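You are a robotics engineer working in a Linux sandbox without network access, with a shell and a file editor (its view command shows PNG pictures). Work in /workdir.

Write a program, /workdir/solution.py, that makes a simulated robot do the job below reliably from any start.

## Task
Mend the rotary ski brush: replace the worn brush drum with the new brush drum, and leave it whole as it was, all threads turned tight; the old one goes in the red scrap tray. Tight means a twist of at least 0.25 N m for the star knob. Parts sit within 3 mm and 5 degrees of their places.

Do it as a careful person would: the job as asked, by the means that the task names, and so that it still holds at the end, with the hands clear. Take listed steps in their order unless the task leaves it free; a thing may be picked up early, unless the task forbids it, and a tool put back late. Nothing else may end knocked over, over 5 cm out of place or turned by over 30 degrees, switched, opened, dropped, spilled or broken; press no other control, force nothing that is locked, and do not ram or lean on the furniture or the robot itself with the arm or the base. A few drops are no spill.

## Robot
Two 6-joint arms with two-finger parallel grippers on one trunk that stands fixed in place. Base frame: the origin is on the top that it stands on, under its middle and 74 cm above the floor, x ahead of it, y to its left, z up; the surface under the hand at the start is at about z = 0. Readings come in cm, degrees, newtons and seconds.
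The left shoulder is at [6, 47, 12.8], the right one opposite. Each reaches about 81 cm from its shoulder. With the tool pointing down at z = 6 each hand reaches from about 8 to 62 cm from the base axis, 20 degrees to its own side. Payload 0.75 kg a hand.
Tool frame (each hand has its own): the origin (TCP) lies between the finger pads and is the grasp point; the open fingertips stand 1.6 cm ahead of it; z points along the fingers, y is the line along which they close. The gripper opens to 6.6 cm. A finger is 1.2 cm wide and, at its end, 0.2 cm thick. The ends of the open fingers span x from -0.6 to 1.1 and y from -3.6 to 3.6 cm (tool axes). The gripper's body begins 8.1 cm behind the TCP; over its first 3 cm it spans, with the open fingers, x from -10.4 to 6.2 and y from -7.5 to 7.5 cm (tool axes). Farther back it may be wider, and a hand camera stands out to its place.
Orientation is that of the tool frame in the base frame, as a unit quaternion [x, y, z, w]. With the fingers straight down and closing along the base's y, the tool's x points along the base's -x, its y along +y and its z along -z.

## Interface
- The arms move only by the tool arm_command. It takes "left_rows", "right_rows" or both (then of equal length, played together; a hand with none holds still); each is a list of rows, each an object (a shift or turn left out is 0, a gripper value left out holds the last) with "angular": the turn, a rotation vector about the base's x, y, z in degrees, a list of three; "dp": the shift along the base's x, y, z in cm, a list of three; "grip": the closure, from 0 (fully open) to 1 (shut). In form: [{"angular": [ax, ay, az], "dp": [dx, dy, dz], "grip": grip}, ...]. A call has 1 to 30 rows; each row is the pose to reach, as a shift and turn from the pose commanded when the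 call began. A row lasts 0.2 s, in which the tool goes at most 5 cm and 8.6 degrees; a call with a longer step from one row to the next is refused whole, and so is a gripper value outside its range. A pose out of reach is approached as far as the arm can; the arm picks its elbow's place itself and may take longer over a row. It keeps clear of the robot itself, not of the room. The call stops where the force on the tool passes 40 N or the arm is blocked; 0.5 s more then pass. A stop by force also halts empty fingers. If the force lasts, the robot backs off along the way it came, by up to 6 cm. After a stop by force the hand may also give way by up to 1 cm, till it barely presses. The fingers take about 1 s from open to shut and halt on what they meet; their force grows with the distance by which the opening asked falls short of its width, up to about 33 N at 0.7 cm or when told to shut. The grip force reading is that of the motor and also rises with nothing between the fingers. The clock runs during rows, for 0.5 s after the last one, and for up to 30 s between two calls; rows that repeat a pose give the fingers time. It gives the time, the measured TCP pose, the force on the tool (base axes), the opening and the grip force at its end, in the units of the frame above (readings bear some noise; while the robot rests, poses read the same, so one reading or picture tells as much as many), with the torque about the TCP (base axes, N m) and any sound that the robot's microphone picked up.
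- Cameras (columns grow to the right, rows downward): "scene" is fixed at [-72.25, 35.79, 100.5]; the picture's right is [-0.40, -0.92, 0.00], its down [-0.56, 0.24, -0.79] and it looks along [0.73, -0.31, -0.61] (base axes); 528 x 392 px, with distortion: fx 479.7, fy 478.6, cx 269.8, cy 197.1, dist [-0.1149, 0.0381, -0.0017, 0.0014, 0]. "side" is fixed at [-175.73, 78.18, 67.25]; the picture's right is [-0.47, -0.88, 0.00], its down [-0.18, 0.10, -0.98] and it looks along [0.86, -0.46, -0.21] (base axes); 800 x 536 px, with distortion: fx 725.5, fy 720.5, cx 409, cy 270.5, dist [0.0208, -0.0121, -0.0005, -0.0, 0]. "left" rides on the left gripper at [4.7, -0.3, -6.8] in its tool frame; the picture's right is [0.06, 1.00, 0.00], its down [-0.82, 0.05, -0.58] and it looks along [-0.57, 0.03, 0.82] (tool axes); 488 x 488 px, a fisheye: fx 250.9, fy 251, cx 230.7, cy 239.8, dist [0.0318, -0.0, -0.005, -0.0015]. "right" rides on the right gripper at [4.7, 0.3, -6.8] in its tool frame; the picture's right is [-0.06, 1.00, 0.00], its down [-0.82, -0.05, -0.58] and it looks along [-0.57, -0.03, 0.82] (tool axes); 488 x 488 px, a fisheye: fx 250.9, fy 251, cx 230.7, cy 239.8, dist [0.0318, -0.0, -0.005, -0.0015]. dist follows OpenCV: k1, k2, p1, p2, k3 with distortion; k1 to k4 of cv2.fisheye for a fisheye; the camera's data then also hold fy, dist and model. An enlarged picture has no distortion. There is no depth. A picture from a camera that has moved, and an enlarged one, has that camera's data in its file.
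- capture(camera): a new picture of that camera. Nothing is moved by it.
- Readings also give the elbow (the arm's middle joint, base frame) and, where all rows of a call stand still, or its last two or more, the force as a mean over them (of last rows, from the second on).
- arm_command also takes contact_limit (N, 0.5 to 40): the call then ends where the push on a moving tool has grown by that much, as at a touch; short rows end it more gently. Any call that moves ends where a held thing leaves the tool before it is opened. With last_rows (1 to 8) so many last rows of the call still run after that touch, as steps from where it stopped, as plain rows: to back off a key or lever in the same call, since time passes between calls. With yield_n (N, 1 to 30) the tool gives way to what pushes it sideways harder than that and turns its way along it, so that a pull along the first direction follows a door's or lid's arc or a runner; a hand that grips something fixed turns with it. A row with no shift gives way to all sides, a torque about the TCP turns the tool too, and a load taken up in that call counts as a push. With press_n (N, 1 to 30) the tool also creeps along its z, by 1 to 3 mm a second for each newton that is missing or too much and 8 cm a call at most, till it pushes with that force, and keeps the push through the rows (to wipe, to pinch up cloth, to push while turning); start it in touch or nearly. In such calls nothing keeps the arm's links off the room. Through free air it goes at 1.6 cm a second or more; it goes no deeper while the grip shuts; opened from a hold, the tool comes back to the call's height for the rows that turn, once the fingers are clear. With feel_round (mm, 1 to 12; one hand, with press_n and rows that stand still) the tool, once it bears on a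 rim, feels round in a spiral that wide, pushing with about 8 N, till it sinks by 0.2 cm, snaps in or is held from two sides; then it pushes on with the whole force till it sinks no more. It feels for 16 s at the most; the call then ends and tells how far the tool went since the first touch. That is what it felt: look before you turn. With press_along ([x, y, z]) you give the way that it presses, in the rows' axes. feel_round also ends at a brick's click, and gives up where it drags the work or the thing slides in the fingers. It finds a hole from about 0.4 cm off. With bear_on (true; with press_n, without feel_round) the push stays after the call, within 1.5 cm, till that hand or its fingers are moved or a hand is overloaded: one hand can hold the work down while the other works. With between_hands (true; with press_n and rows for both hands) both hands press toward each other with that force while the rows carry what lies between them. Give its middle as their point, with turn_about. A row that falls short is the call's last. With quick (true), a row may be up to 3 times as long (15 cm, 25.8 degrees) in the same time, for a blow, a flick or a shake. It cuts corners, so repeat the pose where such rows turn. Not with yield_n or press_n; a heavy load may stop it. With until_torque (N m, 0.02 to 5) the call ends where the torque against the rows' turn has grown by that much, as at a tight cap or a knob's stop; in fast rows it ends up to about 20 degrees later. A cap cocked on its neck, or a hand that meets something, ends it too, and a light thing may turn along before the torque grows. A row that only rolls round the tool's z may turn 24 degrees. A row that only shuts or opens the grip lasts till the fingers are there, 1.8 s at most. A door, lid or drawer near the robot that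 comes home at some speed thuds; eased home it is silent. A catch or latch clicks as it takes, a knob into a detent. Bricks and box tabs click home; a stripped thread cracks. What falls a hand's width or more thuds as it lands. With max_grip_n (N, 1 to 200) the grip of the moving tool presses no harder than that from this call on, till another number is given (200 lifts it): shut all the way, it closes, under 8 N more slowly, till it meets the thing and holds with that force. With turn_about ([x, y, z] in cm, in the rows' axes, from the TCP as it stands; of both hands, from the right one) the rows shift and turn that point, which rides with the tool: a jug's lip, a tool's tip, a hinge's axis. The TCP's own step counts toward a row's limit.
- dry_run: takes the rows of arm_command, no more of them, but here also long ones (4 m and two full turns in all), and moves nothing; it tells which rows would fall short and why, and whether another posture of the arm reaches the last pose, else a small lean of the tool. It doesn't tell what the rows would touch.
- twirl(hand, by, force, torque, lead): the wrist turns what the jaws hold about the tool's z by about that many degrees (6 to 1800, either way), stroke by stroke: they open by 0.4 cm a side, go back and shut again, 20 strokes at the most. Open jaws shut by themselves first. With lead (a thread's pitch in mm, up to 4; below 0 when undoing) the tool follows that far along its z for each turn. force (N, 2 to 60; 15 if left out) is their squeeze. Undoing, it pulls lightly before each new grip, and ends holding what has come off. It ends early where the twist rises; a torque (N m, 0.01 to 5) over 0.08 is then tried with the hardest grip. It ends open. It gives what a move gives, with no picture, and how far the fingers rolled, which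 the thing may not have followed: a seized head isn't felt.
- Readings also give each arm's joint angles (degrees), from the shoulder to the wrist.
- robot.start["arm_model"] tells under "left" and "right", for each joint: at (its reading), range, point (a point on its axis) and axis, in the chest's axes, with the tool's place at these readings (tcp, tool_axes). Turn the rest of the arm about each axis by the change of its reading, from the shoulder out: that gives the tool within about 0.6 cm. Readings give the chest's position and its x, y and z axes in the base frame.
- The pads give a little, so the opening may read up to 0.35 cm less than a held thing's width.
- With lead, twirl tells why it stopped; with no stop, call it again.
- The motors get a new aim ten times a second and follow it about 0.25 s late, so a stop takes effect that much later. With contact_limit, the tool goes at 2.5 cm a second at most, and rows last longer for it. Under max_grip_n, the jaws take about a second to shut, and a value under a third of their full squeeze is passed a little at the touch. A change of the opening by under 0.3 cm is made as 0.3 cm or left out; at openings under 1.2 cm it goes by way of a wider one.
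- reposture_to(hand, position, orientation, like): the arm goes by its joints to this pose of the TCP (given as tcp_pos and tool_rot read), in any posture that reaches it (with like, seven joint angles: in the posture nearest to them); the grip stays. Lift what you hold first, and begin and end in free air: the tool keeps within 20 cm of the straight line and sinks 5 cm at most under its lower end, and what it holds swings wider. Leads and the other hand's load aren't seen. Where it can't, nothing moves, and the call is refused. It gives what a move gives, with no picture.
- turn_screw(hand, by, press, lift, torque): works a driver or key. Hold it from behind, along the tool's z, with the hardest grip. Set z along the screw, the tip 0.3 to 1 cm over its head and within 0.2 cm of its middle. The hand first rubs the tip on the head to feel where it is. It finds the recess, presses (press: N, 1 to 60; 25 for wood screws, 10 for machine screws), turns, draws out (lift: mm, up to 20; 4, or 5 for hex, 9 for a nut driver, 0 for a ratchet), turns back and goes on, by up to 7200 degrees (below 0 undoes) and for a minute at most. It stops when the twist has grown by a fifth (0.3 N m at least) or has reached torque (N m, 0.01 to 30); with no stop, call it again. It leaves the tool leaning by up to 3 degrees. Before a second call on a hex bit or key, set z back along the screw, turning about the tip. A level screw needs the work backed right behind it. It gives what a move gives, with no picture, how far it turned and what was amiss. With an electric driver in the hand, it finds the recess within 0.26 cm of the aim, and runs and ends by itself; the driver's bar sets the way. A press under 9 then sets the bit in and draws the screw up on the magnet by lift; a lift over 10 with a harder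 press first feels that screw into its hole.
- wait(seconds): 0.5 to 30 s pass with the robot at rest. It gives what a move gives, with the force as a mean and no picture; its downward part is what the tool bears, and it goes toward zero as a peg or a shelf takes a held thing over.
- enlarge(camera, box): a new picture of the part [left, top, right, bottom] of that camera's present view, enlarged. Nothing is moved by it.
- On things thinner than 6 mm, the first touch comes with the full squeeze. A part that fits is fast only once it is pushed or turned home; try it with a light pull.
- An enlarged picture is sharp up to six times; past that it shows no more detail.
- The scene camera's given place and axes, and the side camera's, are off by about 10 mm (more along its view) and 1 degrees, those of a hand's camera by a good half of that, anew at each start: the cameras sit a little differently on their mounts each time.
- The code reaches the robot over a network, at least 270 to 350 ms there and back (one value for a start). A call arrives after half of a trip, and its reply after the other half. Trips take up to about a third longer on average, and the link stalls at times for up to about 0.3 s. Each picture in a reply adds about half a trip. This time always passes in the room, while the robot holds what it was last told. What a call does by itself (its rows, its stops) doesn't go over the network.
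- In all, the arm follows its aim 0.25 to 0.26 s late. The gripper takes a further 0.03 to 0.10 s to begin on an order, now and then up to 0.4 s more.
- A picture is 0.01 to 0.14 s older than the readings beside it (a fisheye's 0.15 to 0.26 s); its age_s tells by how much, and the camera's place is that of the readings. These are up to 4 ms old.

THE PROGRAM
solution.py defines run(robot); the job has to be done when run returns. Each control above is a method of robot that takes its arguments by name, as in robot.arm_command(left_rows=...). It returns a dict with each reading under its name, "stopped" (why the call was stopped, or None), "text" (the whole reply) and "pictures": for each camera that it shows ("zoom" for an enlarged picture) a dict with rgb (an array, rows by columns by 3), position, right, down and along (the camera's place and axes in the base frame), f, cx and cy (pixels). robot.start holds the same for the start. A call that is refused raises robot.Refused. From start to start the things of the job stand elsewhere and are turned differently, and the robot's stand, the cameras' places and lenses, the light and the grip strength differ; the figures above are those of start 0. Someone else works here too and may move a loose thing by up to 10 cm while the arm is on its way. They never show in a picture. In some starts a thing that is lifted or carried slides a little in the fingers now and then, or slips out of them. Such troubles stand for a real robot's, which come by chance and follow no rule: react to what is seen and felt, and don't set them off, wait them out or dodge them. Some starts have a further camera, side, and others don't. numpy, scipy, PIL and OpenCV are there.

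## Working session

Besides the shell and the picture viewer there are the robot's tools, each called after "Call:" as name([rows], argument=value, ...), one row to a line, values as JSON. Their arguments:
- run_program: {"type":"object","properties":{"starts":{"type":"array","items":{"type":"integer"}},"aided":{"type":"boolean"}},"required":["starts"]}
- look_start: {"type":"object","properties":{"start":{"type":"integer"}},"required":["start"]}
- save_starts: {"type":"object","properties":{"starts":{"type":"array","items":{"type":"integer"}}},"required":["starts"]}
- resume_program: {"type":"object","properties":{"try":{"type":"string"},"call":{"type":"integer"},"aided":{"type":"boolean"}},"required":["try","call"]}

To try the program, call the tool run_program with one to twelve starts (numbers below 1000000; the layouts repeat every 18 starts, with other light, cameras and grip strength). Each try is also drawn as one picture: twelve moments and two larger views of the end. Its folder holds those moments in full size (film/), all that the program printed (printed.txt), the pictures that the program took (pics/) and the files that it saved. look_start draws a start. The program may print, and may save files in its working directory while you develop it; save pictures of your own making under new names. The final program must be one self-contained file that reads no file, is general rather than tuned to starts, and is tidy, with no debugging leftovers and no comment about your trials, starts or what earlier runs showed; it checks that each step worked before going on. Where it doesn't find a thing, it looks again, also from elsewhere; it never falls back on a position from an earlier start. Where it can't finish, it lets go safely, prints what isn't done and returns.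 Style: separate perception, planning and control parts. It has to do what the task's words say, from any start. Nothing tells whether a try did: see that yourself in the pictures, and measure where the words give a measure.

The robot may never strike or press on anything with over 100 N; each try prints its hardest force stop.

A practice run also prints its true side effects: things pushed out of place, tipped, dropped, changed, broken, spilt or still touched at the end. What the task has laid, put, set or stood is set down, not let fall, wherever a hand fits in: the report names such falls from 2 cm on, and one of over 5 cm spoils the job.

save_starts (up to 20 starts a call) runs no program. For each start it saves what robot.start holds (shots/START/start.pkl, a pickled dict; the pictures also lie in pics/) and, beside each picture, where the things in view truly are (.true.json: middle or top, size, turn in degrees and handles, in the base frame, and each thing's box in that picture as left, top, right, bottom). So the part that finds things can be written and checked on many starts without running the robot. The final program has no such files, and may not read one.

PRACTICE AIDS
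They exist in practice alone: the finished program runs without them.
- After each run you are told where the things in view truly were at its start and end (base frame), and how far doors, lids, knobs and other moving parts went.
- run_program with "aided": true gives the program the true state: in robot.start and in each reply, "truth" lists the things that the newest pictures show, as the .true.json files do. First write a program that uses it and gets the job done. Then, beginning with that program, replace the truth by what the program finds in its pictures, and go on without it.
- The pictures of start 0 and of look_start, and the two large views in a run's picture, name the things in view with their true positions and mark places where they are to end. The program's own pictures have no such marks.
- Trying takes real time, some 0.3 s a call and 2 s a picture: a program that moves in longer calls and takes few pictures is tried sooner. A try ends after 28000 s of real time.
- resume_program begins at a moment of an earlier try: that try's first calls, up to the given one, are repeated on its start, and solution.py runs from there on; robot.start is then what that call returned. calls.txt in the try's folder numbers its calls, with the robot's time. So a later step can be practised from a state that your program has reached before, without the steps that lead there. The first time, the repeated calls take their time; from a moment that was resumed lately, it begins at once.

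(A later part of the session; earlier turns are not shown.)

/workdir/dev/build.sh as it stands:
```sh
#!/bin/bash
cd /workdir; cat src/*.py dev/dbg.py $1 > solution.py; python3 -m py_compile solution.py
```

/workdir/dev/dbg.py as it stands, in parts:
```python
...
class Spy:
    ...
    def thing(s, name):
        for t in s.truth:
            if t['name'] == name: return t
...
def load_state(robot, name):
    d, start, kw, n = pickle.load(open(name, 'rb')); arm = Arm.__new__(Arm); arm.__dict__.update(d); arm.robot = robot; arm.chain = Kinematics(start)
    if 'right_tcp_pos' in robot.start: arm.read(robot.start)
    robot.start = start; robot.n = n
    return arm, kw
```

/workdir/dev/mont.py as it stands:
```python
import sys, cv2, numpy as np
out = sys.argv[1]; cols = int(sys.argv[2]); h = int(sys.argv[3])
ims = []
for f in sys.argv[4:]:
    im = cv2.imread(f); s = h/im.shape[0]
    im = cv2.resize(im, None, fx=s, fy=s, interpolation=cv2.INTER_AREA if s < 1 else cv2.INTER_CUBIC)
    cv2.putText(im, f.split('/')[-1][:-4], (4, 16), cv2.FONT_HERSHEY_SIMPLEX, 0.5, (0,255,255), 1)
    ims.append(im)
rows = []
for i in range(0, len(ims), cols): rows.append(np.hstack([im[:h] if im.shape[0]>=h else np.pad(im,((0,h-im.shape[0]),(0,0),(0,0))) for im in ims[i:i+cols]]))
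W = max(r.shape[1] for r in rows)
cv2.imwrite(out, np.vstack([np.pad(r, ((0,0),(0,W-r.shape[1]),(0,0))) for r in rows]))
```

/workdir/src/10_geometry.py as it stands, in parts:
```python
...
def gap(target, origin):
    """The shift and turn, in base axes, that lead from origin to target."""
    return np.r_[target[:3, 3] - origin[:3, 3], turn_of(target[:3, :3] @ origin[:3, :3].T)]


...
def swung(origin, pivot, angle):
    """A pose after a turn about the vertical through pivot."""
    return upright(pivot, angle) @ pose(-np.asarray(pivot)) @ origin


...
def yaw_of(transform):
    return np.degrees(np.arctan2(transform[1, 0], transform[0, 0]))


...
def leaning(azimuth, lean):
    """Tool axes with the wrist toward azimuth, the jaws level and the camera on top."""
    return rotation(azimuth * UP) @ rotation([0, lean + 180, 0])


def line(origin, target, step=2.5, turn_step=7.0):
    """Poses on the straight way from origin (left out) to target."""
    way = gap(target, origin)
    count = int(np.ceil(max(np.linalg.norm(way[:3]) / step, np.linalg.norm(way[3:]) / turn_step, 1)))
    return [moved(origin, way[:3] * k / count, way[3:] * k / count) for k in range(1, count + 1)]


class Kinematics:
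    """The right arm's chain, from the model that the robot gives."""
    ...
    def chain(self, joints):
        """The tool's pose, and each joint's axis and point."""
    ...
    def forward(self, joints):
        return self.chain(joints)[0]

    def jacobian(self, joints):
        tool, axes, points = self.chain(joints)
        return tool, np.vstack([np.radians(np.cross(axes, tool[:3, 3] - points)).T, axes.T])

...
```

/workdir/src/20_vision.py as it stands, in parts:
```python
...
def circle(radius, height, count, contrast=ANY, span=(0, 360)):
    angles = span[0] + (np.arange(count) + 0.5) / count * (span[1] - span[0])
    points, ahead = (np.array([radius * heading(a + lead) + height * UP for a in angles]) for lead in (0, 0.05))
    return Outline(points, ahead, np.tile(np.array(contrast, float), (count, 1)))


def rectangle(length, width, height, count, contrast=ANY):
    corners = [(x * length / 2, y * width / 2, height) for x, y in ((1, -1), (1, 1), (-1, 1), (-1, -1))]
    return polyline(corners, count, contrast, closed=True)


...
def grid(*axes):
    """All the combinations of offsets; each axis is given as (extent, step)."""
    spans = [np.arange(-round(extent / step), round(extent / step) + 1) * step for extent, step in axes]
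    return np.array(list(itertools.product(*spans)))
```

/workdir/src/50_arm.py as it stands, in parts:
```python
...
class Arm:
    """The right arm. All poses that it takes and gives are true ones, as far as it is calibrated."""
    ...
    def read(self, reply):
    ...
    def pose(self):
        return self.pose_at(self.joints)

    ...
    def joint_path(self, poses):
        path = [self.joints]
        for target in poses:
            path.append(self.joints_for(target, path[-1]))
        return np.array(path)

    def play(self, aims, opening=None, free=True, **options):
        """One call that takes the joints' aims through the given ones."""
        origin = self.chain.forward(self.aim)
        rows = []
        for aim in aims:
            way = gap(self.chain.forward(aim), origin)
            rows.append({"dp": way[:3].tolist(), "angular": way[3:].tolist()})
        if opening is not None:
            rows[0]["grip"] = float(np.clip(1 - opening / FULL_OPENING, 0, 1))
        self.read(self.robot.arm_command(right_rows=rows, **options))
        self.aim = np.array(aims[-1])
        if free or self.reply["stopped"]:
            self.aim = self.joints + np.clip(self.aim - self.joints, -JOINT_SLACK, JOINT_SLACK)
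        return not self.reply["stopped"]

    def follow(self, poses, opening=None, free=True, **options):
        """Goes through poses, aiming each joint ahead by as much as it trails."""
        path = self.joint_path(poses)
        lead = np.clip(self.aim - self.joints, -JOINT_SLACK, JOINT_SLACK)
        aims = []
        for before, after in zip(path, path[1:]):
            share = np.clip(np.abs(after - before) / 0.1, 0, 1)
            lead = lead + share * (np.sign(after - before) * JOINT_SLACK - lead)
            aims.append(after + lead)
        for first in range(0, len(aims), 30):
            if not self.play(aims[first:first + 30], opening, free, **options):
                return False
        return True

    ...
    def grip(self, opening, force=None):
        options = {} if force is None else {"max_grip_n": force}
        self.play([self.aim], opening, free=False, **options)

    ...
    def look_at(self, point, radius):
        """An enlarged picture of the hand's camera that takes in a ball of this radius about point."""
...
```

```bash
cd /workdir; python3 - <<'E'
s=open('src/50_arm.py').read()
s=s.replace('''        origin = self.chain.forward(self.aim)
        rows = []
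        for aim in aims:
            way = gap(self.chain.forward(aim), origin)
            rows.append({"dp": way[:3].tolist(), "angular": way[3:].tolist()})
''','''        origin = last = self.chain.forward(self.aim)
        rows = []
        for aim in aims:
            for last in line(last, self.chain.forward(aim), 4.8, 8.4):
                way = gap(last, origin)
                rows.append({"dp": way[:3].tolist(), "angular": way[3:].tolist()})
''')
s=s.replace('''range(0, len(aims), 30):
            if not self.play(aims[first:first + 30]''','''range(0, len(aims), 24):
            if not self.play(aims[first:first + 24]''')
open('src/50_arm.py','w').write(s)
E
cat > dev/e9.py <<'E'
def run(robot):
    robot = Spy(robot); arm, kw = load_state(robot, '/workdir/runs/011_start3/state.pkl'); stand = kw['stand']
    C = stand[:3,3] + [0,0,14.1]; y0 = yaw_of(stand)
    def rep(tag, tgt):
        t = robot.thing('star knob'); g = robot.thing('dust guard'); s = robot.thing('brush stand')
        print(tag, 'err', gap(arm.pose, tgt), 'F', arm.force, 'T', arm.torque, 'w', arm.opening, '|', t['centre'], t['yaw'], t['tilt'], t['foot_top_z'], g['yaw'], s['yaw'], s['centre'])
    for k in range(26):
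        a = pose(C + [0,0,0.025*k], leaning(y0, 42))
        if k == 0: arm.follow(line(arm.pose, a)); arm.follow(line(arm.pose, a))
        arm.grip(0); rep(f'{k} grip', a)
        arm.follow([swung(a, C, t) for t in np.arange(6, 60.1, 6)], free=False); rep('  turned', swung(a, C, 60))
        arm.grip(5.4)
        if k % 3 == 2: arm.look_at(C, 3.5)
        rep('  open', swung(a, C, 60))
        if robot.thing('star knob')['tilt'] > 3: break
        arm.follow([swung(a, C, t) for t in np.arange(54, -0.1, -6)])
E
dev/build.sh dev/e9.py
```

```text
(no output)
```

Call:
resume_program(try="011_start3", call=18, aided=true)

```text
start 3: the program ran to its end; ended at 271 s after 114 calls; force stops 0; side effects: none; picture: runs/012_start3/film.png
truly, at the start (base frame, cm): new brush drum middle [16.2, -36.3, 3.5], turned 112.0 degrees; clamp disc middle [3.5, -16.3, 10.4], turned -45.0 degrees; dust guard middle [4.4, -15.4, 7.8], turned -45.0 degrees; star knob middle [3.5, -16.3, 13.5], turned -45.0 degrees; worn brush drum middle [3.5, -16.3, 6.3], turned -45.0 degrees; scrap top [24.4, -24.6, 0.4], turned 66.0 degrees; red scrap tray middle [24.4, -24.6, 1.5], turned 66.0 degrees; leaflet middle [41.3, -4.0, 13.3], turned -38.0 degrees; brush stand middle [3.5, -16.3, 6.6], turned -45.0 degrees
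truly, at the end (base frame, cm): new brush drum middle [16.2, -36.3, 3.5], turned 112.0 degrees; clamp disc middle [3.3, -16.3, 10.4], turned -43.0 degrees; dust guard middle [4.2, -15.4, 7.8], turned -43.0 degrees; star knob middle [3.3, -16.3, 14.1], turned 82.0 degrees; worn brush drum middle [3.3, -16.3, 6.3], turned -43.0 degrees; scrap top [24.4, -24.6, 0.4], turned 66.0 degrees; brush stand middle [3.3, -16.3, 6.6], turned -43.0 degrees; red scrap tray middle [24.4, -24.6, 1.5], turned 66.0 degrees; leaflet middle [41.3, -4.0, 13.3], turned -38.0 degrees
  0.13  0.56 -0.75] F [1.4 2.6 1. ] T [-0.07  0.02 -0.01] w 3.58 | [3.3, -16.3, 14.0] 141.0 0 [12.8, 15.1] -43.0 -43.0 [3.3, -16.3, 6.6]
  turned err [-0.25 -0.11  0.17 -0.74  1.37  1.01] F [ -3.3 -10.    0.2] T [ 0.51  0.08 -0.12] w 3.57 | [3.3, -16.3, 14.0] -158.0 0 [12.8, 15.2] -43.0 -43.0 [3.3, -16.3, 6.6]
  open err [-0.17  0.02  0.11 -0.72  1.08  1.04] F [-2.2 -6.2 -0.6] T [-0.04  0.11  0.07] w 5.37 | [3.3, -16.3, 14.0] -158.0 0 [12.9, 15.2] -43.0 -43.0 [3.3, -16.3, 6.6]
22 grip err [-0.18 -0.11  0.17  0.02  0.38 -0.61] F [2.4 4.1 2.5] T [-0.11  0.05  0.1 ] w 3.61 | [3.3, -16.3, 14.0] -159.0 0 [12.9, 15.2] -43.0 -43.0 [3.3, -16.3, 6.6]
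  turned err [-0.11 -0.08  0.23 -0.5   1.05  0.66] F [-2.3 -8.7  2.5] T [ 0.26 -0.05 -0.15] w 3.6 | [3.3, -16.3, 14.0] -99.0 0 [12.9, 15.2] -43.0 -43.0 [3.3, -16.3, 6.6]
  open err [-0.01 -0.    0.1  -0.53  0.88  0.94] F [-1.2 -5.5 -0.8] T [-0.03  0.09  0.04] w 5.4 | [3.3, -16.3, 14.0] -98.0 0 [12.9, 15.2] -43.0 -43.0 [3.3, -16.3, 6.6]
23 grip err [-0.23 -0.09  0.04  0.14  0.4  -0.54] F [1.9 3.6 0. ] T [0.03 0.   0.15] w 3.58 | [3.3, -16.3, 14.0] -100.0 0 [12.9, 15.2] -43.0 -43.0 [3.3, -16.3, 6.6]
  turned err [-0.15 -0.07  0.12 -0.71  1.    0.73] F [-2.4 -8.4  0.6] T [ 0.57 -0.04 -0.15] w 3.57 | [3.3, -16.3, 14.0] -39.0 0 [12.9, 15.2] -43.0 -43.0 [3.3, -16.3, 6.6]
  open err [-0.13  0.03  0.18 -0.7   1.05  0.87] F [-1.8 -5.4 -1.3] T [ 0.09  0.   -0.08] w 5.37 | [3.3, -16.3, 14.0] -39.0 0 [12.9, 15.2] -43.0 -43.0 [3.3, -16.3, 6.6]
24 grip err [-0.24 -0.05  0.13 -0.12  0.69 -0.67] F [1.5 4.  1.2] T [-0.12  0.06  0.07] w 3.6 | [3.3, -16.3, 14.0] -39.0 0 [12.9, 15.2] -43.0 -43.0 [3.3, -16.3, 6.6]
  turned err [-0.16 -0.08  0.22 -0.53  1.14  0.55] F [-2.2 -9.2  0.8] T [ 0.42  0.09 -0.18] w 3.57 | [3.3, -16.3, 14.1] 21.0 0 [12.9, 15.2] -43.0 -43.0 [3.3, -16.3, 6.6]
  open err [-0.16 -0.04  0.12 -0.69  1.06  0.91] F [-1.6 -5.5 -0.1] T [-0.06  0.04  0.  ] w 5.37 | [3.3, -16.3, 14.1] 21.0 0 [12.9, 15.2] -43.0 -43.0 [3.3, -16.3, 6.6]
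25 grip err [-0.29 -0.02  0.1   0.06  0.51 -0.76] F [0.6 3.6 0.8] T [-0.2   0.03  0.04] w 3.6 | [3.3, -16.3, 14.1] 21.0 0 [12.9, 15.2] -43.0 -43.0 [3.3, -16.3, 6.6]
  turned err [-0.24 -0.12  0.2  -0.49  1.23  0.9 ] F [-3.2 -9.2  0.5] T [ 0.56  0.04 -0.13] w 3.58 | [3.3, -16.3, 14.1] 82.0 0 [12.9, 15.2] -43.0 -43.0 [3.3, -16.3, 6.6]
  open err [-0.1  -0.05  0.14 -0.58  0.88  1.15] F [-0.4 -6.6  0.1] T [-0.02  0.09  0.04] w 5.38 | [3.3, -16.3, 14.1] 82.0 0 [12.9, 15.2] -43.0 -43.0 [3.3, -16.3, 6.6]
```

```bash
cd /workdir; cut -c1-210 runs/012_start3/printed.txt | head -64; python3 dev/mont.py tmp/m.png 4 330 runs/012_start3/pics/*zoom.png
```

```text
0 grip err [ 0.04  0.03 -0.13 -0.42 -0.45  0.65] F [-0.4  1.2 -0.1] T [-0.09  0.08  0.02] w 3.54 | [3.5, -16.3, 13.5] -45.0 0 [12.4, 14.7] -45.0 -45.0 [3.5, -16.3, 6.6]
  turned err [ 0.02 -0.   -0.05 -0.2   0.73  0.53] F [-3.  -6.7  0.9] T [ 0.3  -0.17 -0.17] w 3.54 | [3.5, -16.3, 13.6] 15.0 0 [12.4, 14.7] -45.0 -45.0 [3.5, -16.3, 6.6]
  open err [ 0.11 -0.04 -0.06 -0.53  0.46  0.71] F [-0.3 -1.5 -0.8] T [-0.04 -0.05 -0.01] w 5.44 | [3.5, -16.3, 13.6] 15.0 0 [12.4, 14.7] -45.0 -45.0 [3.5, -16.3, 6.6]
1 grip err [ 0.02  0.01  0.01  0.04  0.4  -0.85] F [0.9 5.4 0.3] T [-0.21 -0.21  0.01] w 3.54 | [3.5, -16.3, 13.6] 15.0 0 [12.4, 14.7] -45.0 -45.0 [3.5, -16.3, 6.6]
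  turned err [ 0.01 -0.01  0.11 -0.37  0.76  0.16] F [-1.3 -5.7  0.7] T [ 0.24  0.27 -0.15] w 3.54 | [3.5, -16.3, 13.6] 76.0 0 [12.4, 14.7] -45.0 -45.0 [3.5, -16.3, 6.6]
  open err [ 0.07 -0.    0.06 -0.68  0.74  0.58] F [-1.9 -5.9 -1. ] T [ 0.08 -0.04 -0.19] w 5.44 | [3.5, -16.3, 13.6] 76.0 0 [12.4, 14.7] -45.0 -45.0 [3.5, -16.3, 6.6]
2 grip err [ 0.04 -0.05 -0.03 -0.11  0.18 -1.1 ] F [ 3.6  6.9 -0.4] T [-0.28  0.24  0.21] w 3.55 | [3.5, -16.3, 13.6] 75.0 0 [12.4, 14.7] -45.0 -45.0 [3.5, -16.3, 6.6]
  turned err [ 0.08  0.    0.04 -0.55  0.88  0.41] F [-1.8 -8.2  0.3] T [ 0.43 -0.13 -0.16] w 3.55 | [3.5, -16.3, 13.6] 137.0 0 [12.5, 14.8] -45.0 -45.0 [3.5, -16.3, 6.6]
  open err [ 0.08 -0.03 -0.01 -0.46  0.56  0.94] F [-0.7 -5.6 -1. ] T [0.03 0.09 0.05] w 5.44 | [3.5, -16.3, 13.6] 137.0 0 [12.5, 14.8] -45.0 -45.0 [3.5, -16.3, 6.6]
3 grip err [ 0.07 -0.08 -0.07 -0.04  0.18 -0.61] F [ 1.6  6.2 -0.3] T [-0.12 -0.22  0.04] w 3.55 | [3.5, -16.3, 13.6] 137.0 0 [12.5, 14.8] -45.0 -45.0 [3.5, -16.3, 6.6]
  turned err [ 0.13  0.02  0.01 -0.13  0.39  0.39] F [-0.9 -7.2  0.1] T [ 0.4  -0.11 -0.18] w 3.55 | [3.5, -16.3, 13.6] -162.0 0 [12.5, 14.8] -45.0 -45.0 [3.5, -16.3, 6.6]
  open err [ 0.08 -0.04  0.05 -0.29  0.53  0.74] F [-0.8 -6.6 -1.3] T [ 0.16  0.   -0.04] w 5.35 | [3.5, -16.3, 13.6] -162.0 0 [12.5, 14.8] -45.0 -45.0 [3.5, -16.3, 6.6]
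4 grip err [-0.07 -0.   -0.04  0.4   0.09 -0.97] F [-0.4 10.7  0.1] T [ 0.06 -0.22 -0.07] w 3.55 | [3.5, -16.3, 13.6] -162.0 0 [12.5, 14.8] -45.0 -45.0 [3.5, -16.3, 6.6]
  turned err [-0.2  -0.11  0.05 -0.38  0.98  0.98] F [-2.5 -8.5  0.2] T [ 0.58  0.12 -0.17] w 3.55 | [3.3, -16.3, 13.6] -101.0 0 [12.5, 14.8] -43.0 -43.0 [3.3, -16.3, 6.6]
  open err [-0.18 -0.03 -0.04 -0.51  0.79  1.29] F [-2.3 -5.9 -0.8] T [ 0.01  0.02 -0.06] w 5.35 | [3.3, -16.3, 13.6] -100.0 0 [12.5, 14.8] -43.0 -43.0 [3.3, -16.3, 6.6]
5 grip err [-0.25 -0.03 -0.   -0.19  0.2  -0.33] F [1.5 4.8 0.2] T [ 0.01 -0.19  0.01] w 3.57 | [3.3, -16.3, 13.6] -101.0 0 [12.5, 14.8] -43.0 -43.0 [3.3, -16.3, 6.6]
  turned err [-0.21 -0.1   0.05 -0.55  0.98  1.1 ] F [-1.8 -9.4  0. ] T [ 0.58  0.14 -0.12] w 3.57 | [3.3, -16.3, 13.7] -40.0 0 [12.5, 14.8] -43.0 -43.0 [3.3, -16.3, 6.6]
  open err [-0.21 -0.07  0.07 -0.65  0.73  1.45] F [-1.1 -4.5  0. ] T [-0.06 -0.01  0.13] w 5.37 | [3.3, -16.3, 13.7] -39.0 0 [12.5, 14.8] -43.0 -43.0 [3.3, -16.3, 6.6]
6 grip err [-0.26 -0.03  0.02 -0.04  0.3  -0.41] F [1.3 2.  1.7] T [-0.14  0.12  0.12] w 3.57 | [3.3, -16.3, 13.7] -41.0 0 [12.5, 14.8] -43.0 -43.0 [3.3, -16.3, 6.6]
  turned err [-0.2  -0.08  0.11 -0.43  0.96  1.15] F [-1.6 -9.3  2.3] T [ 0.55  0.16 -0.14] w 3.57 | [3.3, -16.3, 13.7] 20.0 0 [12.5, 14.8] -43.0 -43.0 [3.3, -16.3, 6.6]
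  open err [-0.15  0.04 -0.01 -0.34  0.61  1.07] F [-0.9 -4.   0.7] T [-0.03  0.13  0.05] w 5.37 | [3.3, -16.3, 13.7] 20.0 0 [12.5, 14.8] -43.0 -43.0 [3.3, -16.3, 6.6]
7 grip err [-0.26 -0.05  0.09  0.14  0.43 -0.49] F [2.4 4.8 0.9] T [-0.19  0.03  0.07] w 3.58 | [3.3, -16.3, 13.7] 20.0 0 [12.5, 14.8] -43.0 -43.0 [3.3, -16.3, 6.6]
  turned err [-0.19 -0.11  0.21 -0.46  0.93  1.21] F [-2.1 -9.3  1. ] T [ 0.57  0.04 -0.13] w 3.58 | [3.3, -16.3, 13.7] 81.0 0 [12.6, 14.9] -43.0 -43.0 [3.3, -16.3, 6.6]
  open err [-0.16 -0.04  0.05 -0.5   0.85  1.27] F [-1.7 -4.1  0.4] T [-0.12  0.    0.04] w 5.38 | [3.3, -16.3, 13.7] 81.0 0 [12.6, 14.9] -43.0 -43.0 [3.3, -16.3, 6.6]
8 grip err [-0.24 -0.08  0.14 -0.03  0.46 -0.37] F [2.1 4.8 0.5] T [-0.16  0.04  0.08] w 3.6 | [3.3, -16.3, 13.7] 81.0 0 [12.6, 14.9] -43.0 -43.0 [3.3, -16.3, 6.6]
  turned err [-0.18 -0.1   0.24 -0.32  0.93  0.57] F [-2.2 -7.8  1.2] T [ 0.38  0.08 -0.12] w 3.6 | [3.3, -16.3, 13.7] 142.0 0 [12.6, 14.9] -43.0 -43.0 [3.3, -16.3, 6.6]
  open err [-0.14 -0.07  0.09 -0.48  0.97  0.78] F [-2.  -5.9 -0.3] T [-0.02 -0.02 -0.11] w 5.4 | [3.3, -16.3, 13.7] 142.0 0 [12.6, 14.9] -43.0 -43.0 [3.3, -16.3, 6.6]
9 grip err [-0.3  -0.01  0.1  -0.05  0.48 -0.65] F [1.4 4.9 2.2] T [-0.1  -0.02  0.1 ] w 3.61 | [3.3, -16.3, 13.7] 142.0 0 [12.6, 14.9] -43.0 -43.0 [3.3, -16.3, 6.6]
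  turned err [-0.24 -0.13  0.19 -0.58  1.06  1.16] F [ -3.6 -10.3   0.5] T [ 0.52  0.06 -0.11] w 3.6 | [3.3, -16.3, 13.8] -157.0 0 [12.6, 14.9] -43.0 -43.0 [3.3, -16.3, 6.6]
  open err [-0.11  0.07  0.11 -0.48  0.68  1.35] F [ 0.3 -2.   0. ] T [-0.06 -0.01  0.07] w 5.38 | [3.3, -16.3, 13.8] -157.0 0 [12.6, 14.9] -43.0 -43.0 [3.3, -16.3, 6.6]
10 grip err [-0.38  0.03  0.03  0.01  0.48 -0.47] F [ 0.3  2.9 -0.1] T [ 0.02 -0.08 -0.04] w 3.6 | [3.3, -16.3, 13.8] -159.0 0 [12.6, 14.9] -43.0 -43.0 [3.3, -16.3, 6.6]
  turned err [-0.33 -0.16  0.14 -0.87  1.07  1.44] F [-3.1 -9.7  1.2] T [ 0.53  0.04 -0.16] w 3.58 | [3.3, -16.3, 13.8] -97.0 0 [12.6, 14.9] -43.0 -43.0 [3.3, -16.3, 6.6]
  open err [-0.32 -0.12  0.09 -0.95  1.08  1.65] F [-1.6 -5.4  0.7] T [-0.08  0.05  0.09] w 5.38 | [3.3, -16.3, 13.8] -97.0 0 [12.6, 14.9] -43.0 -43.0 [3.3, -16.3, 6.6]
11 grip err [-0.19 -0.13  0.05  0.07  0.67 -0.45] F [1.8 4.3 0.6] T [-0.08  0.12  0.16] w 3.64 | [3.3, -16.3, 13.8] -97.0 0 [12.6, 14.9] -43.0 -43.0 [3.3, -16.3, 6.6]
  turned err [-0.09 -0.06  0.15 -0.3   1.1   0.73] F [-2.  -8.8  0.2] T [ 0.52  0.04 -0.13] w 3.61 | [3.3, -16.3, 13.8] -37.0 0 [12.6, 14.9] -43.0 -43.0 [3.3, -16.3, 6.6]
  open err [-0.08 -0.04  0.11 -0.4   0.87  1.08] F [-1.2 -5.2  0.4] T [-0.07  0.02  0.03] w 5.42 | [3.3, -16.3, 13.8] -37.0 0 [12.6, 14.9] -43.0 -43.0 [3.3, -16.3, 6.6]
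12 grip err [-0.36  0.01  0.16  0.25  0.47 -0.64] F [1.2 4.2 1.5] T [-0.08 -0.04  0.11] w 3.61 | [3.3, -16.3, 13.8] -37.0 0 [12.6, 14.9] -43.0 -43.0 [3.3, -16.3, 6.6]
  turned err [-0.31 -0.14  0.24 -0.66  1.29  0.78] F [ -1.4 -10.4   3. ] T [ 0.16  0.1  -0.14] w 3.6 | [3.3, -16.3, 13.8] 23.0 0 [12.7, 15.0] -43.0 -43.0 [3.3, -16.3, 6.6]
  open err [-0.18  0.01  0.07 -0.64  0.91  1.02] F [-0.2 -6.3  0.3] T [-0.05  0.12  0.07] w 5.4 | [3.3, -16.3, 13.8] 23.0 0 [12.7, 15.0] -43.0 -43.0 [3.3, -16.3, 6.6]
13 grip err [-0.32 -0.02  0.05 -0.04  0.5  -0.33] F [-0.2  3.5 -0.4] T [ 0.07 -0.03 -0.04] w 3.63 | [3.3, -16.3, 13.8] 23.0 0 [12.7, 15.0] -43.0 -43.0 [3.3, -16.3, 6.6]
  turned err [-0.27 -0.12  0.14 -0.54  1.15  0.97] F [-4.1 -8.5 -0.1] T [ 0.28  0.07 -0.17] w 3.61 | [3.3, -16.3, 13.8] 83.0 0 [12.7, 15.0] -43.0 -43.0 [3.3, -16.3, 6.6]
  open err [-0.25 -0.07  0.15 -0.55  0.98  1.23] F [-2.  -5.6  0.2] T [-0.02 -0.02  0.06] w 5.42 | [3.3, -16.3, 13.8] 84.0 0 [12.7, 15.0] -43.0 -43.0 [3.3, -16.3, 6.6]
14 grip err [-0.35  0.01  0.12  0.17  0.29 -0.75] F [2.7 4.5 2. ] T [-0.15 -0.04  0.12] w 3.63 | [3.3, -16.3, 13.8] 84.0 0 [12.7, 15.0] -43.0 -43.0 [3.3, -16.3, 6.6]
  turned err [-0.33 -0.16  0.21 -0.75  1.42  0.98] F [ -2.8 -10.1   2.7] T [ 0.13 -0.09 -0.18] w 3.58 | [3.3, -16.3, 13.9] 143.0 0 [12.7, 15.0] -43.0 -43.0 [3.3, -16.3, 6.6]
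  open err [-0.18  0.05  0.12 -0.54  0.97  1.24] F [-1.3 -6.3 -0.6] T [0.12 0.06 0.02] w 5.38 | [3.3, -16.3, 13.9] 143.0 0 [12.7, 15.0] -43.0 -43.0 [3.3, -16.3, 6.6]
15 grip err [-0.3  -0.01  0.06  0.13  0.28 -0.75] F [2.3 4.9 1.9] T [-0.14 -0.02  0.11] w 3.63 | [3.3, -16.3, 13.9] 143.0 0 [12.7, 15.0] -43.0 -43.0 [3.3, -16.3, 6.6]
  turned err [-0.3  -0.13  0.15 -0.61  1.3   1.04] F [ -3.5 -10.2   0.6] T [ 0.47  0.02 -0.22] w 3.58 | [3.3, -16.3, 13.9] -157.0 0 [12.7, 15.0] -43.0 -43.0 [3.3, -16.3, 6.6]
  open err [-0.14 -0.05  0.17 -0.44  0.77  1.33] F [-1.5 -5.  -1. ] T [ 0.1   0.06 -0.03] w 5.38 | [3.3, -16.3, 13.9] -157.0 0 [12.7, 15.0] -43.0 -43.0 [3.3, -16.3, 6.6]
16 grip err [-0.38  0.03  0.15  0.07  0.49 -0.46] F [1.6 6.3 0.1] T [-0.01 -0.02  0.1 ] w 3.63 | [3.3, -16.3, 13.9] -157.0 0 [12.7, 15.0] -43.0 -43.0 [3.3, -16.3, 6.6]
  turned err [-0.32 -0.15  0.27 -0.47  1.11  1.03] F [-3.  -9.8  0.5] T [ 0.43  0.1  -0.18] w 3.6 | [3.3, -16.3, 13.9] -97.0 0 [12.7, 15.1] -43.0 -43.0 [3.3, -16.3, 6.6]
  open err [-0.22 -0.04  0.14 -0.5   0.84  1.27] F [-1.8 -4.5  0. ] T [-0.04  0.01  0.1 ] w 5.4 | [3.3, -16.3, 13.9] -96.0 0 [12.7, 15.0] -43.0 -43.0 [3.3, -16.3, 6.6]
17 grip err [-0.35  0.01  0.08  0.27  0.55 -0.57] F [1.5 5.5 1.1] T [-0.14 -0.01  0.  ] w 3.63 | [3.3, -16.3, 13.9] -96.0 0 [12.7, 15.1] -43.0 -43.0 [3.3, -16.3, 6.6]
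  turned err [-0.34 -0.16  0.18 -0.71  1.01  1.01] F [ -2.1 -10.3   1. ] T [ 0.36  0.09 -0.17] w 3.6 | [3.3, -16.3, 13.9] -37.0 0 [12.8, 15.1] -43.0 -43.0 [3.3, -16.3, 6.6]
  open err [-0.3  -0.07  0.08 -0.82  1.    0.99] F [-1.7 -6.  -0.9] T [ 0.   -0.03 -0.03] w 5.4 | [3.3, -16.3, 13.9] -37.0 0 [12.8, 15.1] -43.0 -43.0 [3.3, -16.3, 6.6]
18 grip err [-0.35  0.02  0.18  0.28  0.48 -0.82] F [-0.2  4.2  0.2] T [0.11 0.01 0.17] w 3.61 | [3.3, -16.3, 13.9] -37.0 0 [12.8, 15.1] -43.0 -43.0 [3.3, -16.3, 6.6]
  turned err [-0.34 -0.16  0.3  -0.78  1.23  0.92] F [ -2.9 -10.6   2.2] T [ 0.38  0.01 -0.16] w 3.58 | [3.3, -16.3, 13.9] 23.0 0 [12.8, 15.1] -43.0 -43.0 [3.3, -16.3, 6.6]
  open err [-0.23  0.09  0.06 -0.66  0.96  0.89] F [-3.3 -5.1 -1.2] T [ 0.11 -0.03 -0.14] w 5.38 | [3.3, -16.3, 13.9] 23.0 0 [12.8, 15.1] -43.0 -43.0 [3.3, -16.3, 6.6]
19 grip err [-0.3  -0.    0.09 -0.09  0.27 -0.44] F [ 2.2  3.7 -0.2] T [0.02 0.   0.17] w 3.61 | [3.3, -16.3, 13.9] 22.0 0 [12.8, 15.1] -43.0 -43.0 [3.3, -16.3, 6.6]
  turned err [-0.25 -0.13  0.19 -0.52  1.    0.73] F [-3.6 -9.7 -0.4] T [ 0.45  0.12 -0.15] w 3.6 | [3.3, -16.3, 14.0] 83.0 0 [12.8, 15.1] -43.0 -43.0 [3.3, -16.3, 6.6]
  open err [-0.17 -0.1   0.11 -0.58  0.91  1.21] F [-1.9 -5.6 -0.7] T [0.03 0.11 0.07] w 5.4 | [3.3, -16.3, 14.0] 83.0 0 [12.8, 15.1] -43.0 -43.0 [3.3, -16.3, 6.6]
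20 grip err [-0.28 -0.04  0.1   0.02  0.58 -0.48] F [ 2.5  4.2 -0.8] T [ 0.12 -0.08  0.05] w 3.6 | [3.3, -16.3, 14.0] 82.0 0 [12.8, 15.1] -43.0 -43.0 [3.3, -16.3, 6.6]
  turned err [-0.22 -0.08  0.17 -0.6   1.05  0.79] F [ -1.8 -10.    0.9] T [ 0.54  0.05 -0.17] w 3.58 | [3.3, -16.3, 14.0] 142.0 0 [12.8, 15.1] -43.0 -43.0 [3.3, -16.3, 6.6]
  open err [-0.17  0.02  0.17 -0.62  1.01  0.9 ] F [-3.  -4.7 -1.1] T [ 0.1  -0.04 -0.13] w 5.38 | [3.3, -16.3, 14.0] 142.0 0 [12.8, 15.1] -43.0 -43.0 [3.3, -16.3, 6.6]
21 grip err [-0.3  -0.02  0.08  0.13  0.56 -0.75] F [1.4 2.6 1. ] T [-0.07  0.02 -0.01] w 3.58 | [3.3, -16.3, 14.0] 141.0 0 [12.8, 15.1] -43.0 -43.0 [3.3, -16.3, 6.6]
```

View /workdir/tmp/m.png

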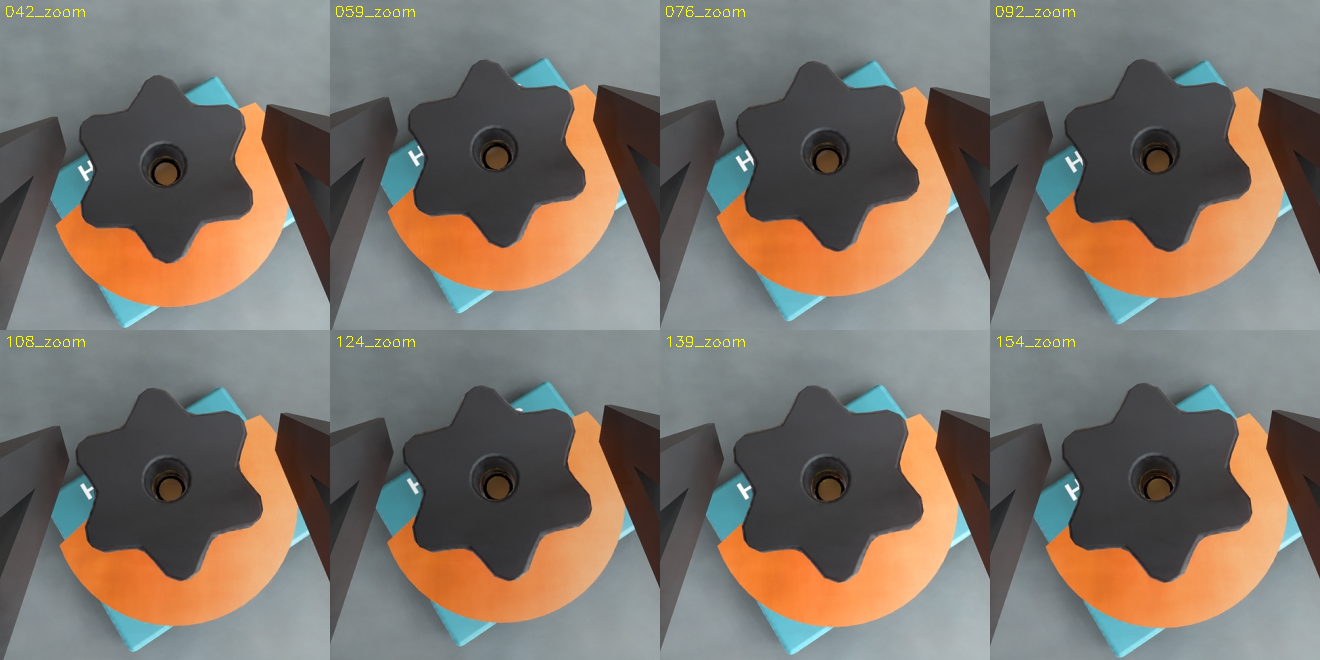

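```bash
cd /workdir
cat > dev/e10.py <<'E'
def run(robot):
    robot = Spy(robot); arm = Arm(robot); rng = np.random.default_rng(1)
    log = []
    def go(aims, hold=0):
        arm.play(list(aims) + [aims[-1]]*hold, free=False)
        log.append((arm.aim.copy(), arm.joints.copy(), arm.force.copy(), arm.torque.copy(), np.array(arm.reply['right_joint angles']), hold, arm.reply['t']))
    go([arm.aim], 2)
    for P in (pose([10,-17,20], leaning(-40,42)), pose([10,-17,20], leaning(15,42)), pose([25,-35,14], leaning(-60,40)), pose([40,-40,14], leaning(180,30)) ):
        path = arm.joint_path(line(arm.pose, P, 4, 7))[1:]
        for i in range(0, len(path), 20): go(path[i:i+20])
        q0 = arm.aim.copy()
        for k in range(10):
            go([q0 + rng.uniform(-1.5, 1.5, 6)], 2*(k%2))
        go([q0 - 1.5]); 
        for k in range(1, 17): go([q0 - 1.5 + 0.15*k])
        for k in range(3): go([arm.aim], 4)
    pickle.dump((log, dict((k, v) for k, v in robot.start.items() if k != 'pictures')), open('log.pkl', 'wb'))
E
dev/build.sh dev/e10.py
```

```text
(no output)
```

Call:
run_program(starts=[1,6], aided=true)

```text
start 1: the program ran to its end; ended at 159 s after 125 calls; force stops 0; side effects: none; picture: runs/013_start1/film.png
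truly, at the start (base frame, cm): new brush drum middle [32.2, -25.2, 3.5], turned 38.0 degrees; clamp disc middle [7.1, -12.7, 10.4], turned -45.0 degrees; dust guard middle [7.9, -11.9, 7.8], turned -45.0 degrees; star knob middle [7.1, -12.7, 13.5], turned -45.0 degrees; worn brush drum middle [7.1, -12.7, 6.3], turned -45.0 degrees; scrap top [19.6, -33.8, 0.4], turned -115.0 degrees; red scrap tray middle [19.6, -33.8, 1.5], turned -115.0 degrees
truly, at the end (base frame, cm): new brush drum middle [32.2, -25.2, 3.5], turned 38.0 degrees; clamp disc middle [7.1, -12.7, 10.4], turned -45.0 degrees; dust guard middle [7.9, -11.9, 7.8], turned -45.0 degrees; star knob middle [7.1, -12.7, 13.5], turned -45.0 degrees; worn brush drum middle [7.1, -12.7, 6.3], turned -45.0 degrees; scrap top [19.6, -33.8, 0.4], turned -115.0 degrees; red scrap tray middle [19.6, -33.8, 1.5], turned -115.0 degrees; leaflet middle [40.2, 1.2, 13.3], turned -66.0 degrees; brush stand middle [7.1, -12.7, 6.6], turned -45.0 degrees
   >> 95 ['right hand out of reach, approached as far as the arm can: row 17 (row 17: joint 6 at its end (1 is at the shoulder); short by 0.9 cm and 7.0 degrees)']

start 6: the program ran to its end; ended at 157 s after 125 calls; force stops 0; side effects: none; picture: runs/013_start6/film.png
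truly, at the start (base frame, cm): new brush drum middle [55.6, -25.6, 3.5], turned 0.0 degrees; clamp disc middle [10.6, -16.3, 10.4], turned -45.0 degrees; dust guard middle [11.5, -15.4, 7.8], turned -45.0 degrees; star knob middle [10.6, -16.3, 13.5], turned -45.0 degrees; worn brush drum middle [10.6, -16.3, 6.3], turned -45.0 degrees; scrap top [39.5, -21.8, 0.4], turned -160.0 degrees; red scrap tray middle [39.5, -21.8, 1.5], turned -160.0 degrees
truly, at the end (base frame, cm): new brush drum middle [55.6, -25.6, 3.5], turned 0.0 degrees; clamp disc middle [10.6, -16.3, 10.4], turned -45.0 degrees; dust guard middle [11.5, -15.4, 7.8], turned -45.0 degrees; star knob middle [10.6, -16.3, 13.5], turned -45.0 degrees; worn brush drum middle [10.6, -16.3, 6.3], turned -45.0 degrees; scrap top [39.5, -21.8, 0.4], turned -160.0 degrees; red scrap tray middle [39.5, -21.8, 1.5], turned -160.0 degrees; brush stand middle [10.6, -16.3, 6.6], turned -45.0 degrees; leaflet middle [52.3, -0.1, 13.3], turned -44.0 degrees
   >> 95 ['right hand out of reach, approached as far as the arm can: row 17 (row 17: joint 6 at its end (1 is at the shoulder); short by 0.9 cm and 7.0 degrees)']
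```

```bash
cd /workdir; ls -l --time-style=full-iso runs/013_start1 runs/013_start6 runs/012_start3 runs/011_start3| cut -c25-; cat > dev/fr.py <<'E'
import sys,pickle; sys.path.insert(0,'.')
exec(open('src/10_geometry.py').read())
np.set_printoptions(precision=3, suppress=True, linewidth=170)
import matplotlib; matplotlib.use('Agg'); import matplotlib.pyplot as plt
fig,ax=plt.subplots(4,6,figsize=(18,11))
for r,f in enumerate(sys.argv[1:]):
    log,start=pickle.load(open(f,'rb')); K=Kinematics(start)
    A=np.array([l[0] for l in log]); Q=np.array([l[1] for l in log])
    tau=[]
    for l in log:
        tool,J=K.jacobian(l[1]); Jm=np.vstack([np.degrees(J[:3])/100,J[3:]]); tau.append(Jm.T@np.r_[l[2],l[3]])
    tau=np.array(tau); n=94
    for j in range(6):
        ax[2*r,j].scatter((A-Q)[:n,j],tau[:n,j],c=np.arange(n),s=12); ax[2*r,j].set_title(f'j{j+1} tau vs lag'); ax[2*r,j].grid()
        ax[2*r+1,j].plot((A-Q)[:n,j],'.-'); ax[2*r+1,j].grid()
plt.tight_layout(); plt.savefig('tmp/fr.png',dpi=80)
E
python3 dev/fr.py runs/013_start1/log.pkl runs/013_start6/log.pkl
```

```text
     474 1970-01-01 00:00:00.000000000 +0000 calls.txt
    4096 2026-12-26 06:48:37.056332493 +0000 film
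 1005201 1970-01-01 00:00:00.000000000 +0000 film.png
    4096 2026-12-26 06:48:23.192814016 +0000 pics
    4141 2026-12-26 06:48:23.632333096 +0000 printed.txt
   25689 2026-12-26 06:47:36.518733672 +0000 solution.py
 3343919 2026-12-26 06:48:10.892333668 +0000 state.pkl



    2940 1970-01-01 00:00:00.000000000 +0000 calls.txt
    4096 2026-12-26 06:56:49.868310361 +0000 film
 1087074 1970-01-01 00:00:00.000000000 +0000 film.png
    4096 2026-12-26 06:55:48.377548789 +0000 pics
   13174 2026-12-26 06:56:19.572311722 +0000 printed.txt
   24874 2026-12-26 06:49:32.820355720 +0000 solution.py



    2808 1970-01-01 00:00:00.000000000 +0000 calls.txt
    4096 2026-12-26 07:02:47.164294315 +0000 film
 1255943 1970-01-01 00:00:00.000000000 +0000 film.png
   50041 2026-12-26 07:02:33.568294926 +0000 log.pkl
    4096 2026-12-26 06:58:53.273425117 +0000 pics
     164 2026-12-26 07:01:42.916297201 +0000 printed.txt
   24836 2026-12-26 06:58:52.926134945 +0000 solution.py



    2806 1970-01-01 00:00:00.000000000 +0000 calls.txt
    4096 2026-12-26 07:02:34.184294898 +0000 film
 1170233 1970-01-01 00:00:00.000000000 +0000 film.png
   50045 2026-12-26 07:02:20.212295526 +0000 log.pkl
    4096 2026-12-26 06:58:52.138982143 +0000 pics
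     164 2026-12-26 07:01:34.184297593 +0000 printed.txt
   24836 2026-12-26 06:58:51.779791524 +0000 solution.pyTraceback (most recent call last):
  File "/workdir/dev/fr.py", line 4, in <module>
    import matplotlib; matplotlib.use('Agg'); import matplotlib.pyplot as plt
    ^^^^^^^^^^^^^^^^^
ModuleNotFoundError: No module named 'matplotlib'
```

```bash
cd /workdir; cat > dev/plot.py <<'E'
import cv2, numpy as np
def panel(x,y,title,w=260,h=200,line=False):
    im=np.full((h,w,3),255,np.uint8); x=np.array(x,float); y=np.array(y,float)
    X=25+(x-x.min())/(np.ptp(x)+1e-9)*(w-35); Y=h-18-(y-y.min())/(np.ptp(y)+1e-9)*(h-40)
    cm=cv2.applyColorMap(np.linspace(0,255,len(x)).astype(np.uint8)[None],cv2.COLORMAP_JET)[0]
    for i in range(len(x)):
        cv2.circle(im,(int(X[i]),int(Y[i])),2,[int(c*0.8) for c in cm[i]],-1)
        if line and i: cv2.line(im,(int(X[i-1]),int(Y[i-1])),(int(X[i]),int(Y[i])),(150,150,150))
    f=lambda s,p: cv2.putText(im,s,p,0,0.36,(0,0,0),1,cv2.LINE_AA)
    f(title,(70,11)); f(f'{y.max():.2f}',(0,22)); f(f'{y.min():.2f}',(0,h-18)); f(f'{x.min():.2f}',(20,h-3)); f(f'{x.max():.2f}',(w-40,h-3))
    cv2.rectangle(im,(0,0),(w-1,h-1),(200,200,200)); return im
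def sheet(rows,name): cv2.imwrite(name,np.vstack([np.hstack(r) for r in rows]))
E
cat > dev/fr.py <<'E'
import sys,pickle; sys.path.insert(0,'dev')
from plot import *
exec(open('src/10_geometry.py').read())
np.set_printoptions(precision=3, suppress=True, linewidth=170)
rows=[]
for r,f in enumerate(sys.argv[1:]):
    log,start=pickle.load(open(f,'rb')); K=Kinematics(start); print(K.range)
    A=np.array([l[0] for l in log]); Q=np.array([l[1] for l in log])
    tau=[]
    for l in log:
        tool,J=K.jacobian(l[1]); Jm=np.vstack([np.degrees(J[:3])/100,J[3:]]); tau.append(Jm.T@np.r_[l[2],l[3]])
    tau=np.array(tau); n=94
    rows.append([panel((A-Q)[:n,j],tau[:n,j],f'j{j+1} tau vs lag') for j in range(6)])
    rows.append([panel(np.arange(n),(A-Q)[:n,j],f'j{j+1} lag',line=True) for j in range(6)])
sheet(rows,'tmp/fr.png')
E
python3 dev/fr.py runs/013_start1/log.pkl runs/013_start6/log.pkl
```

```text
[[-175.  175.]
 [-104.   70.]
 [   2.  178.]
 [-175.  175.]
 [-105.  126.]
 [-175.  175.]]
[[-175.  175.]
 [-104.   70.]
 [   2.  178.]
 [-175.  175.]
 [-105.  126.]
 [-175.  175.]]
```

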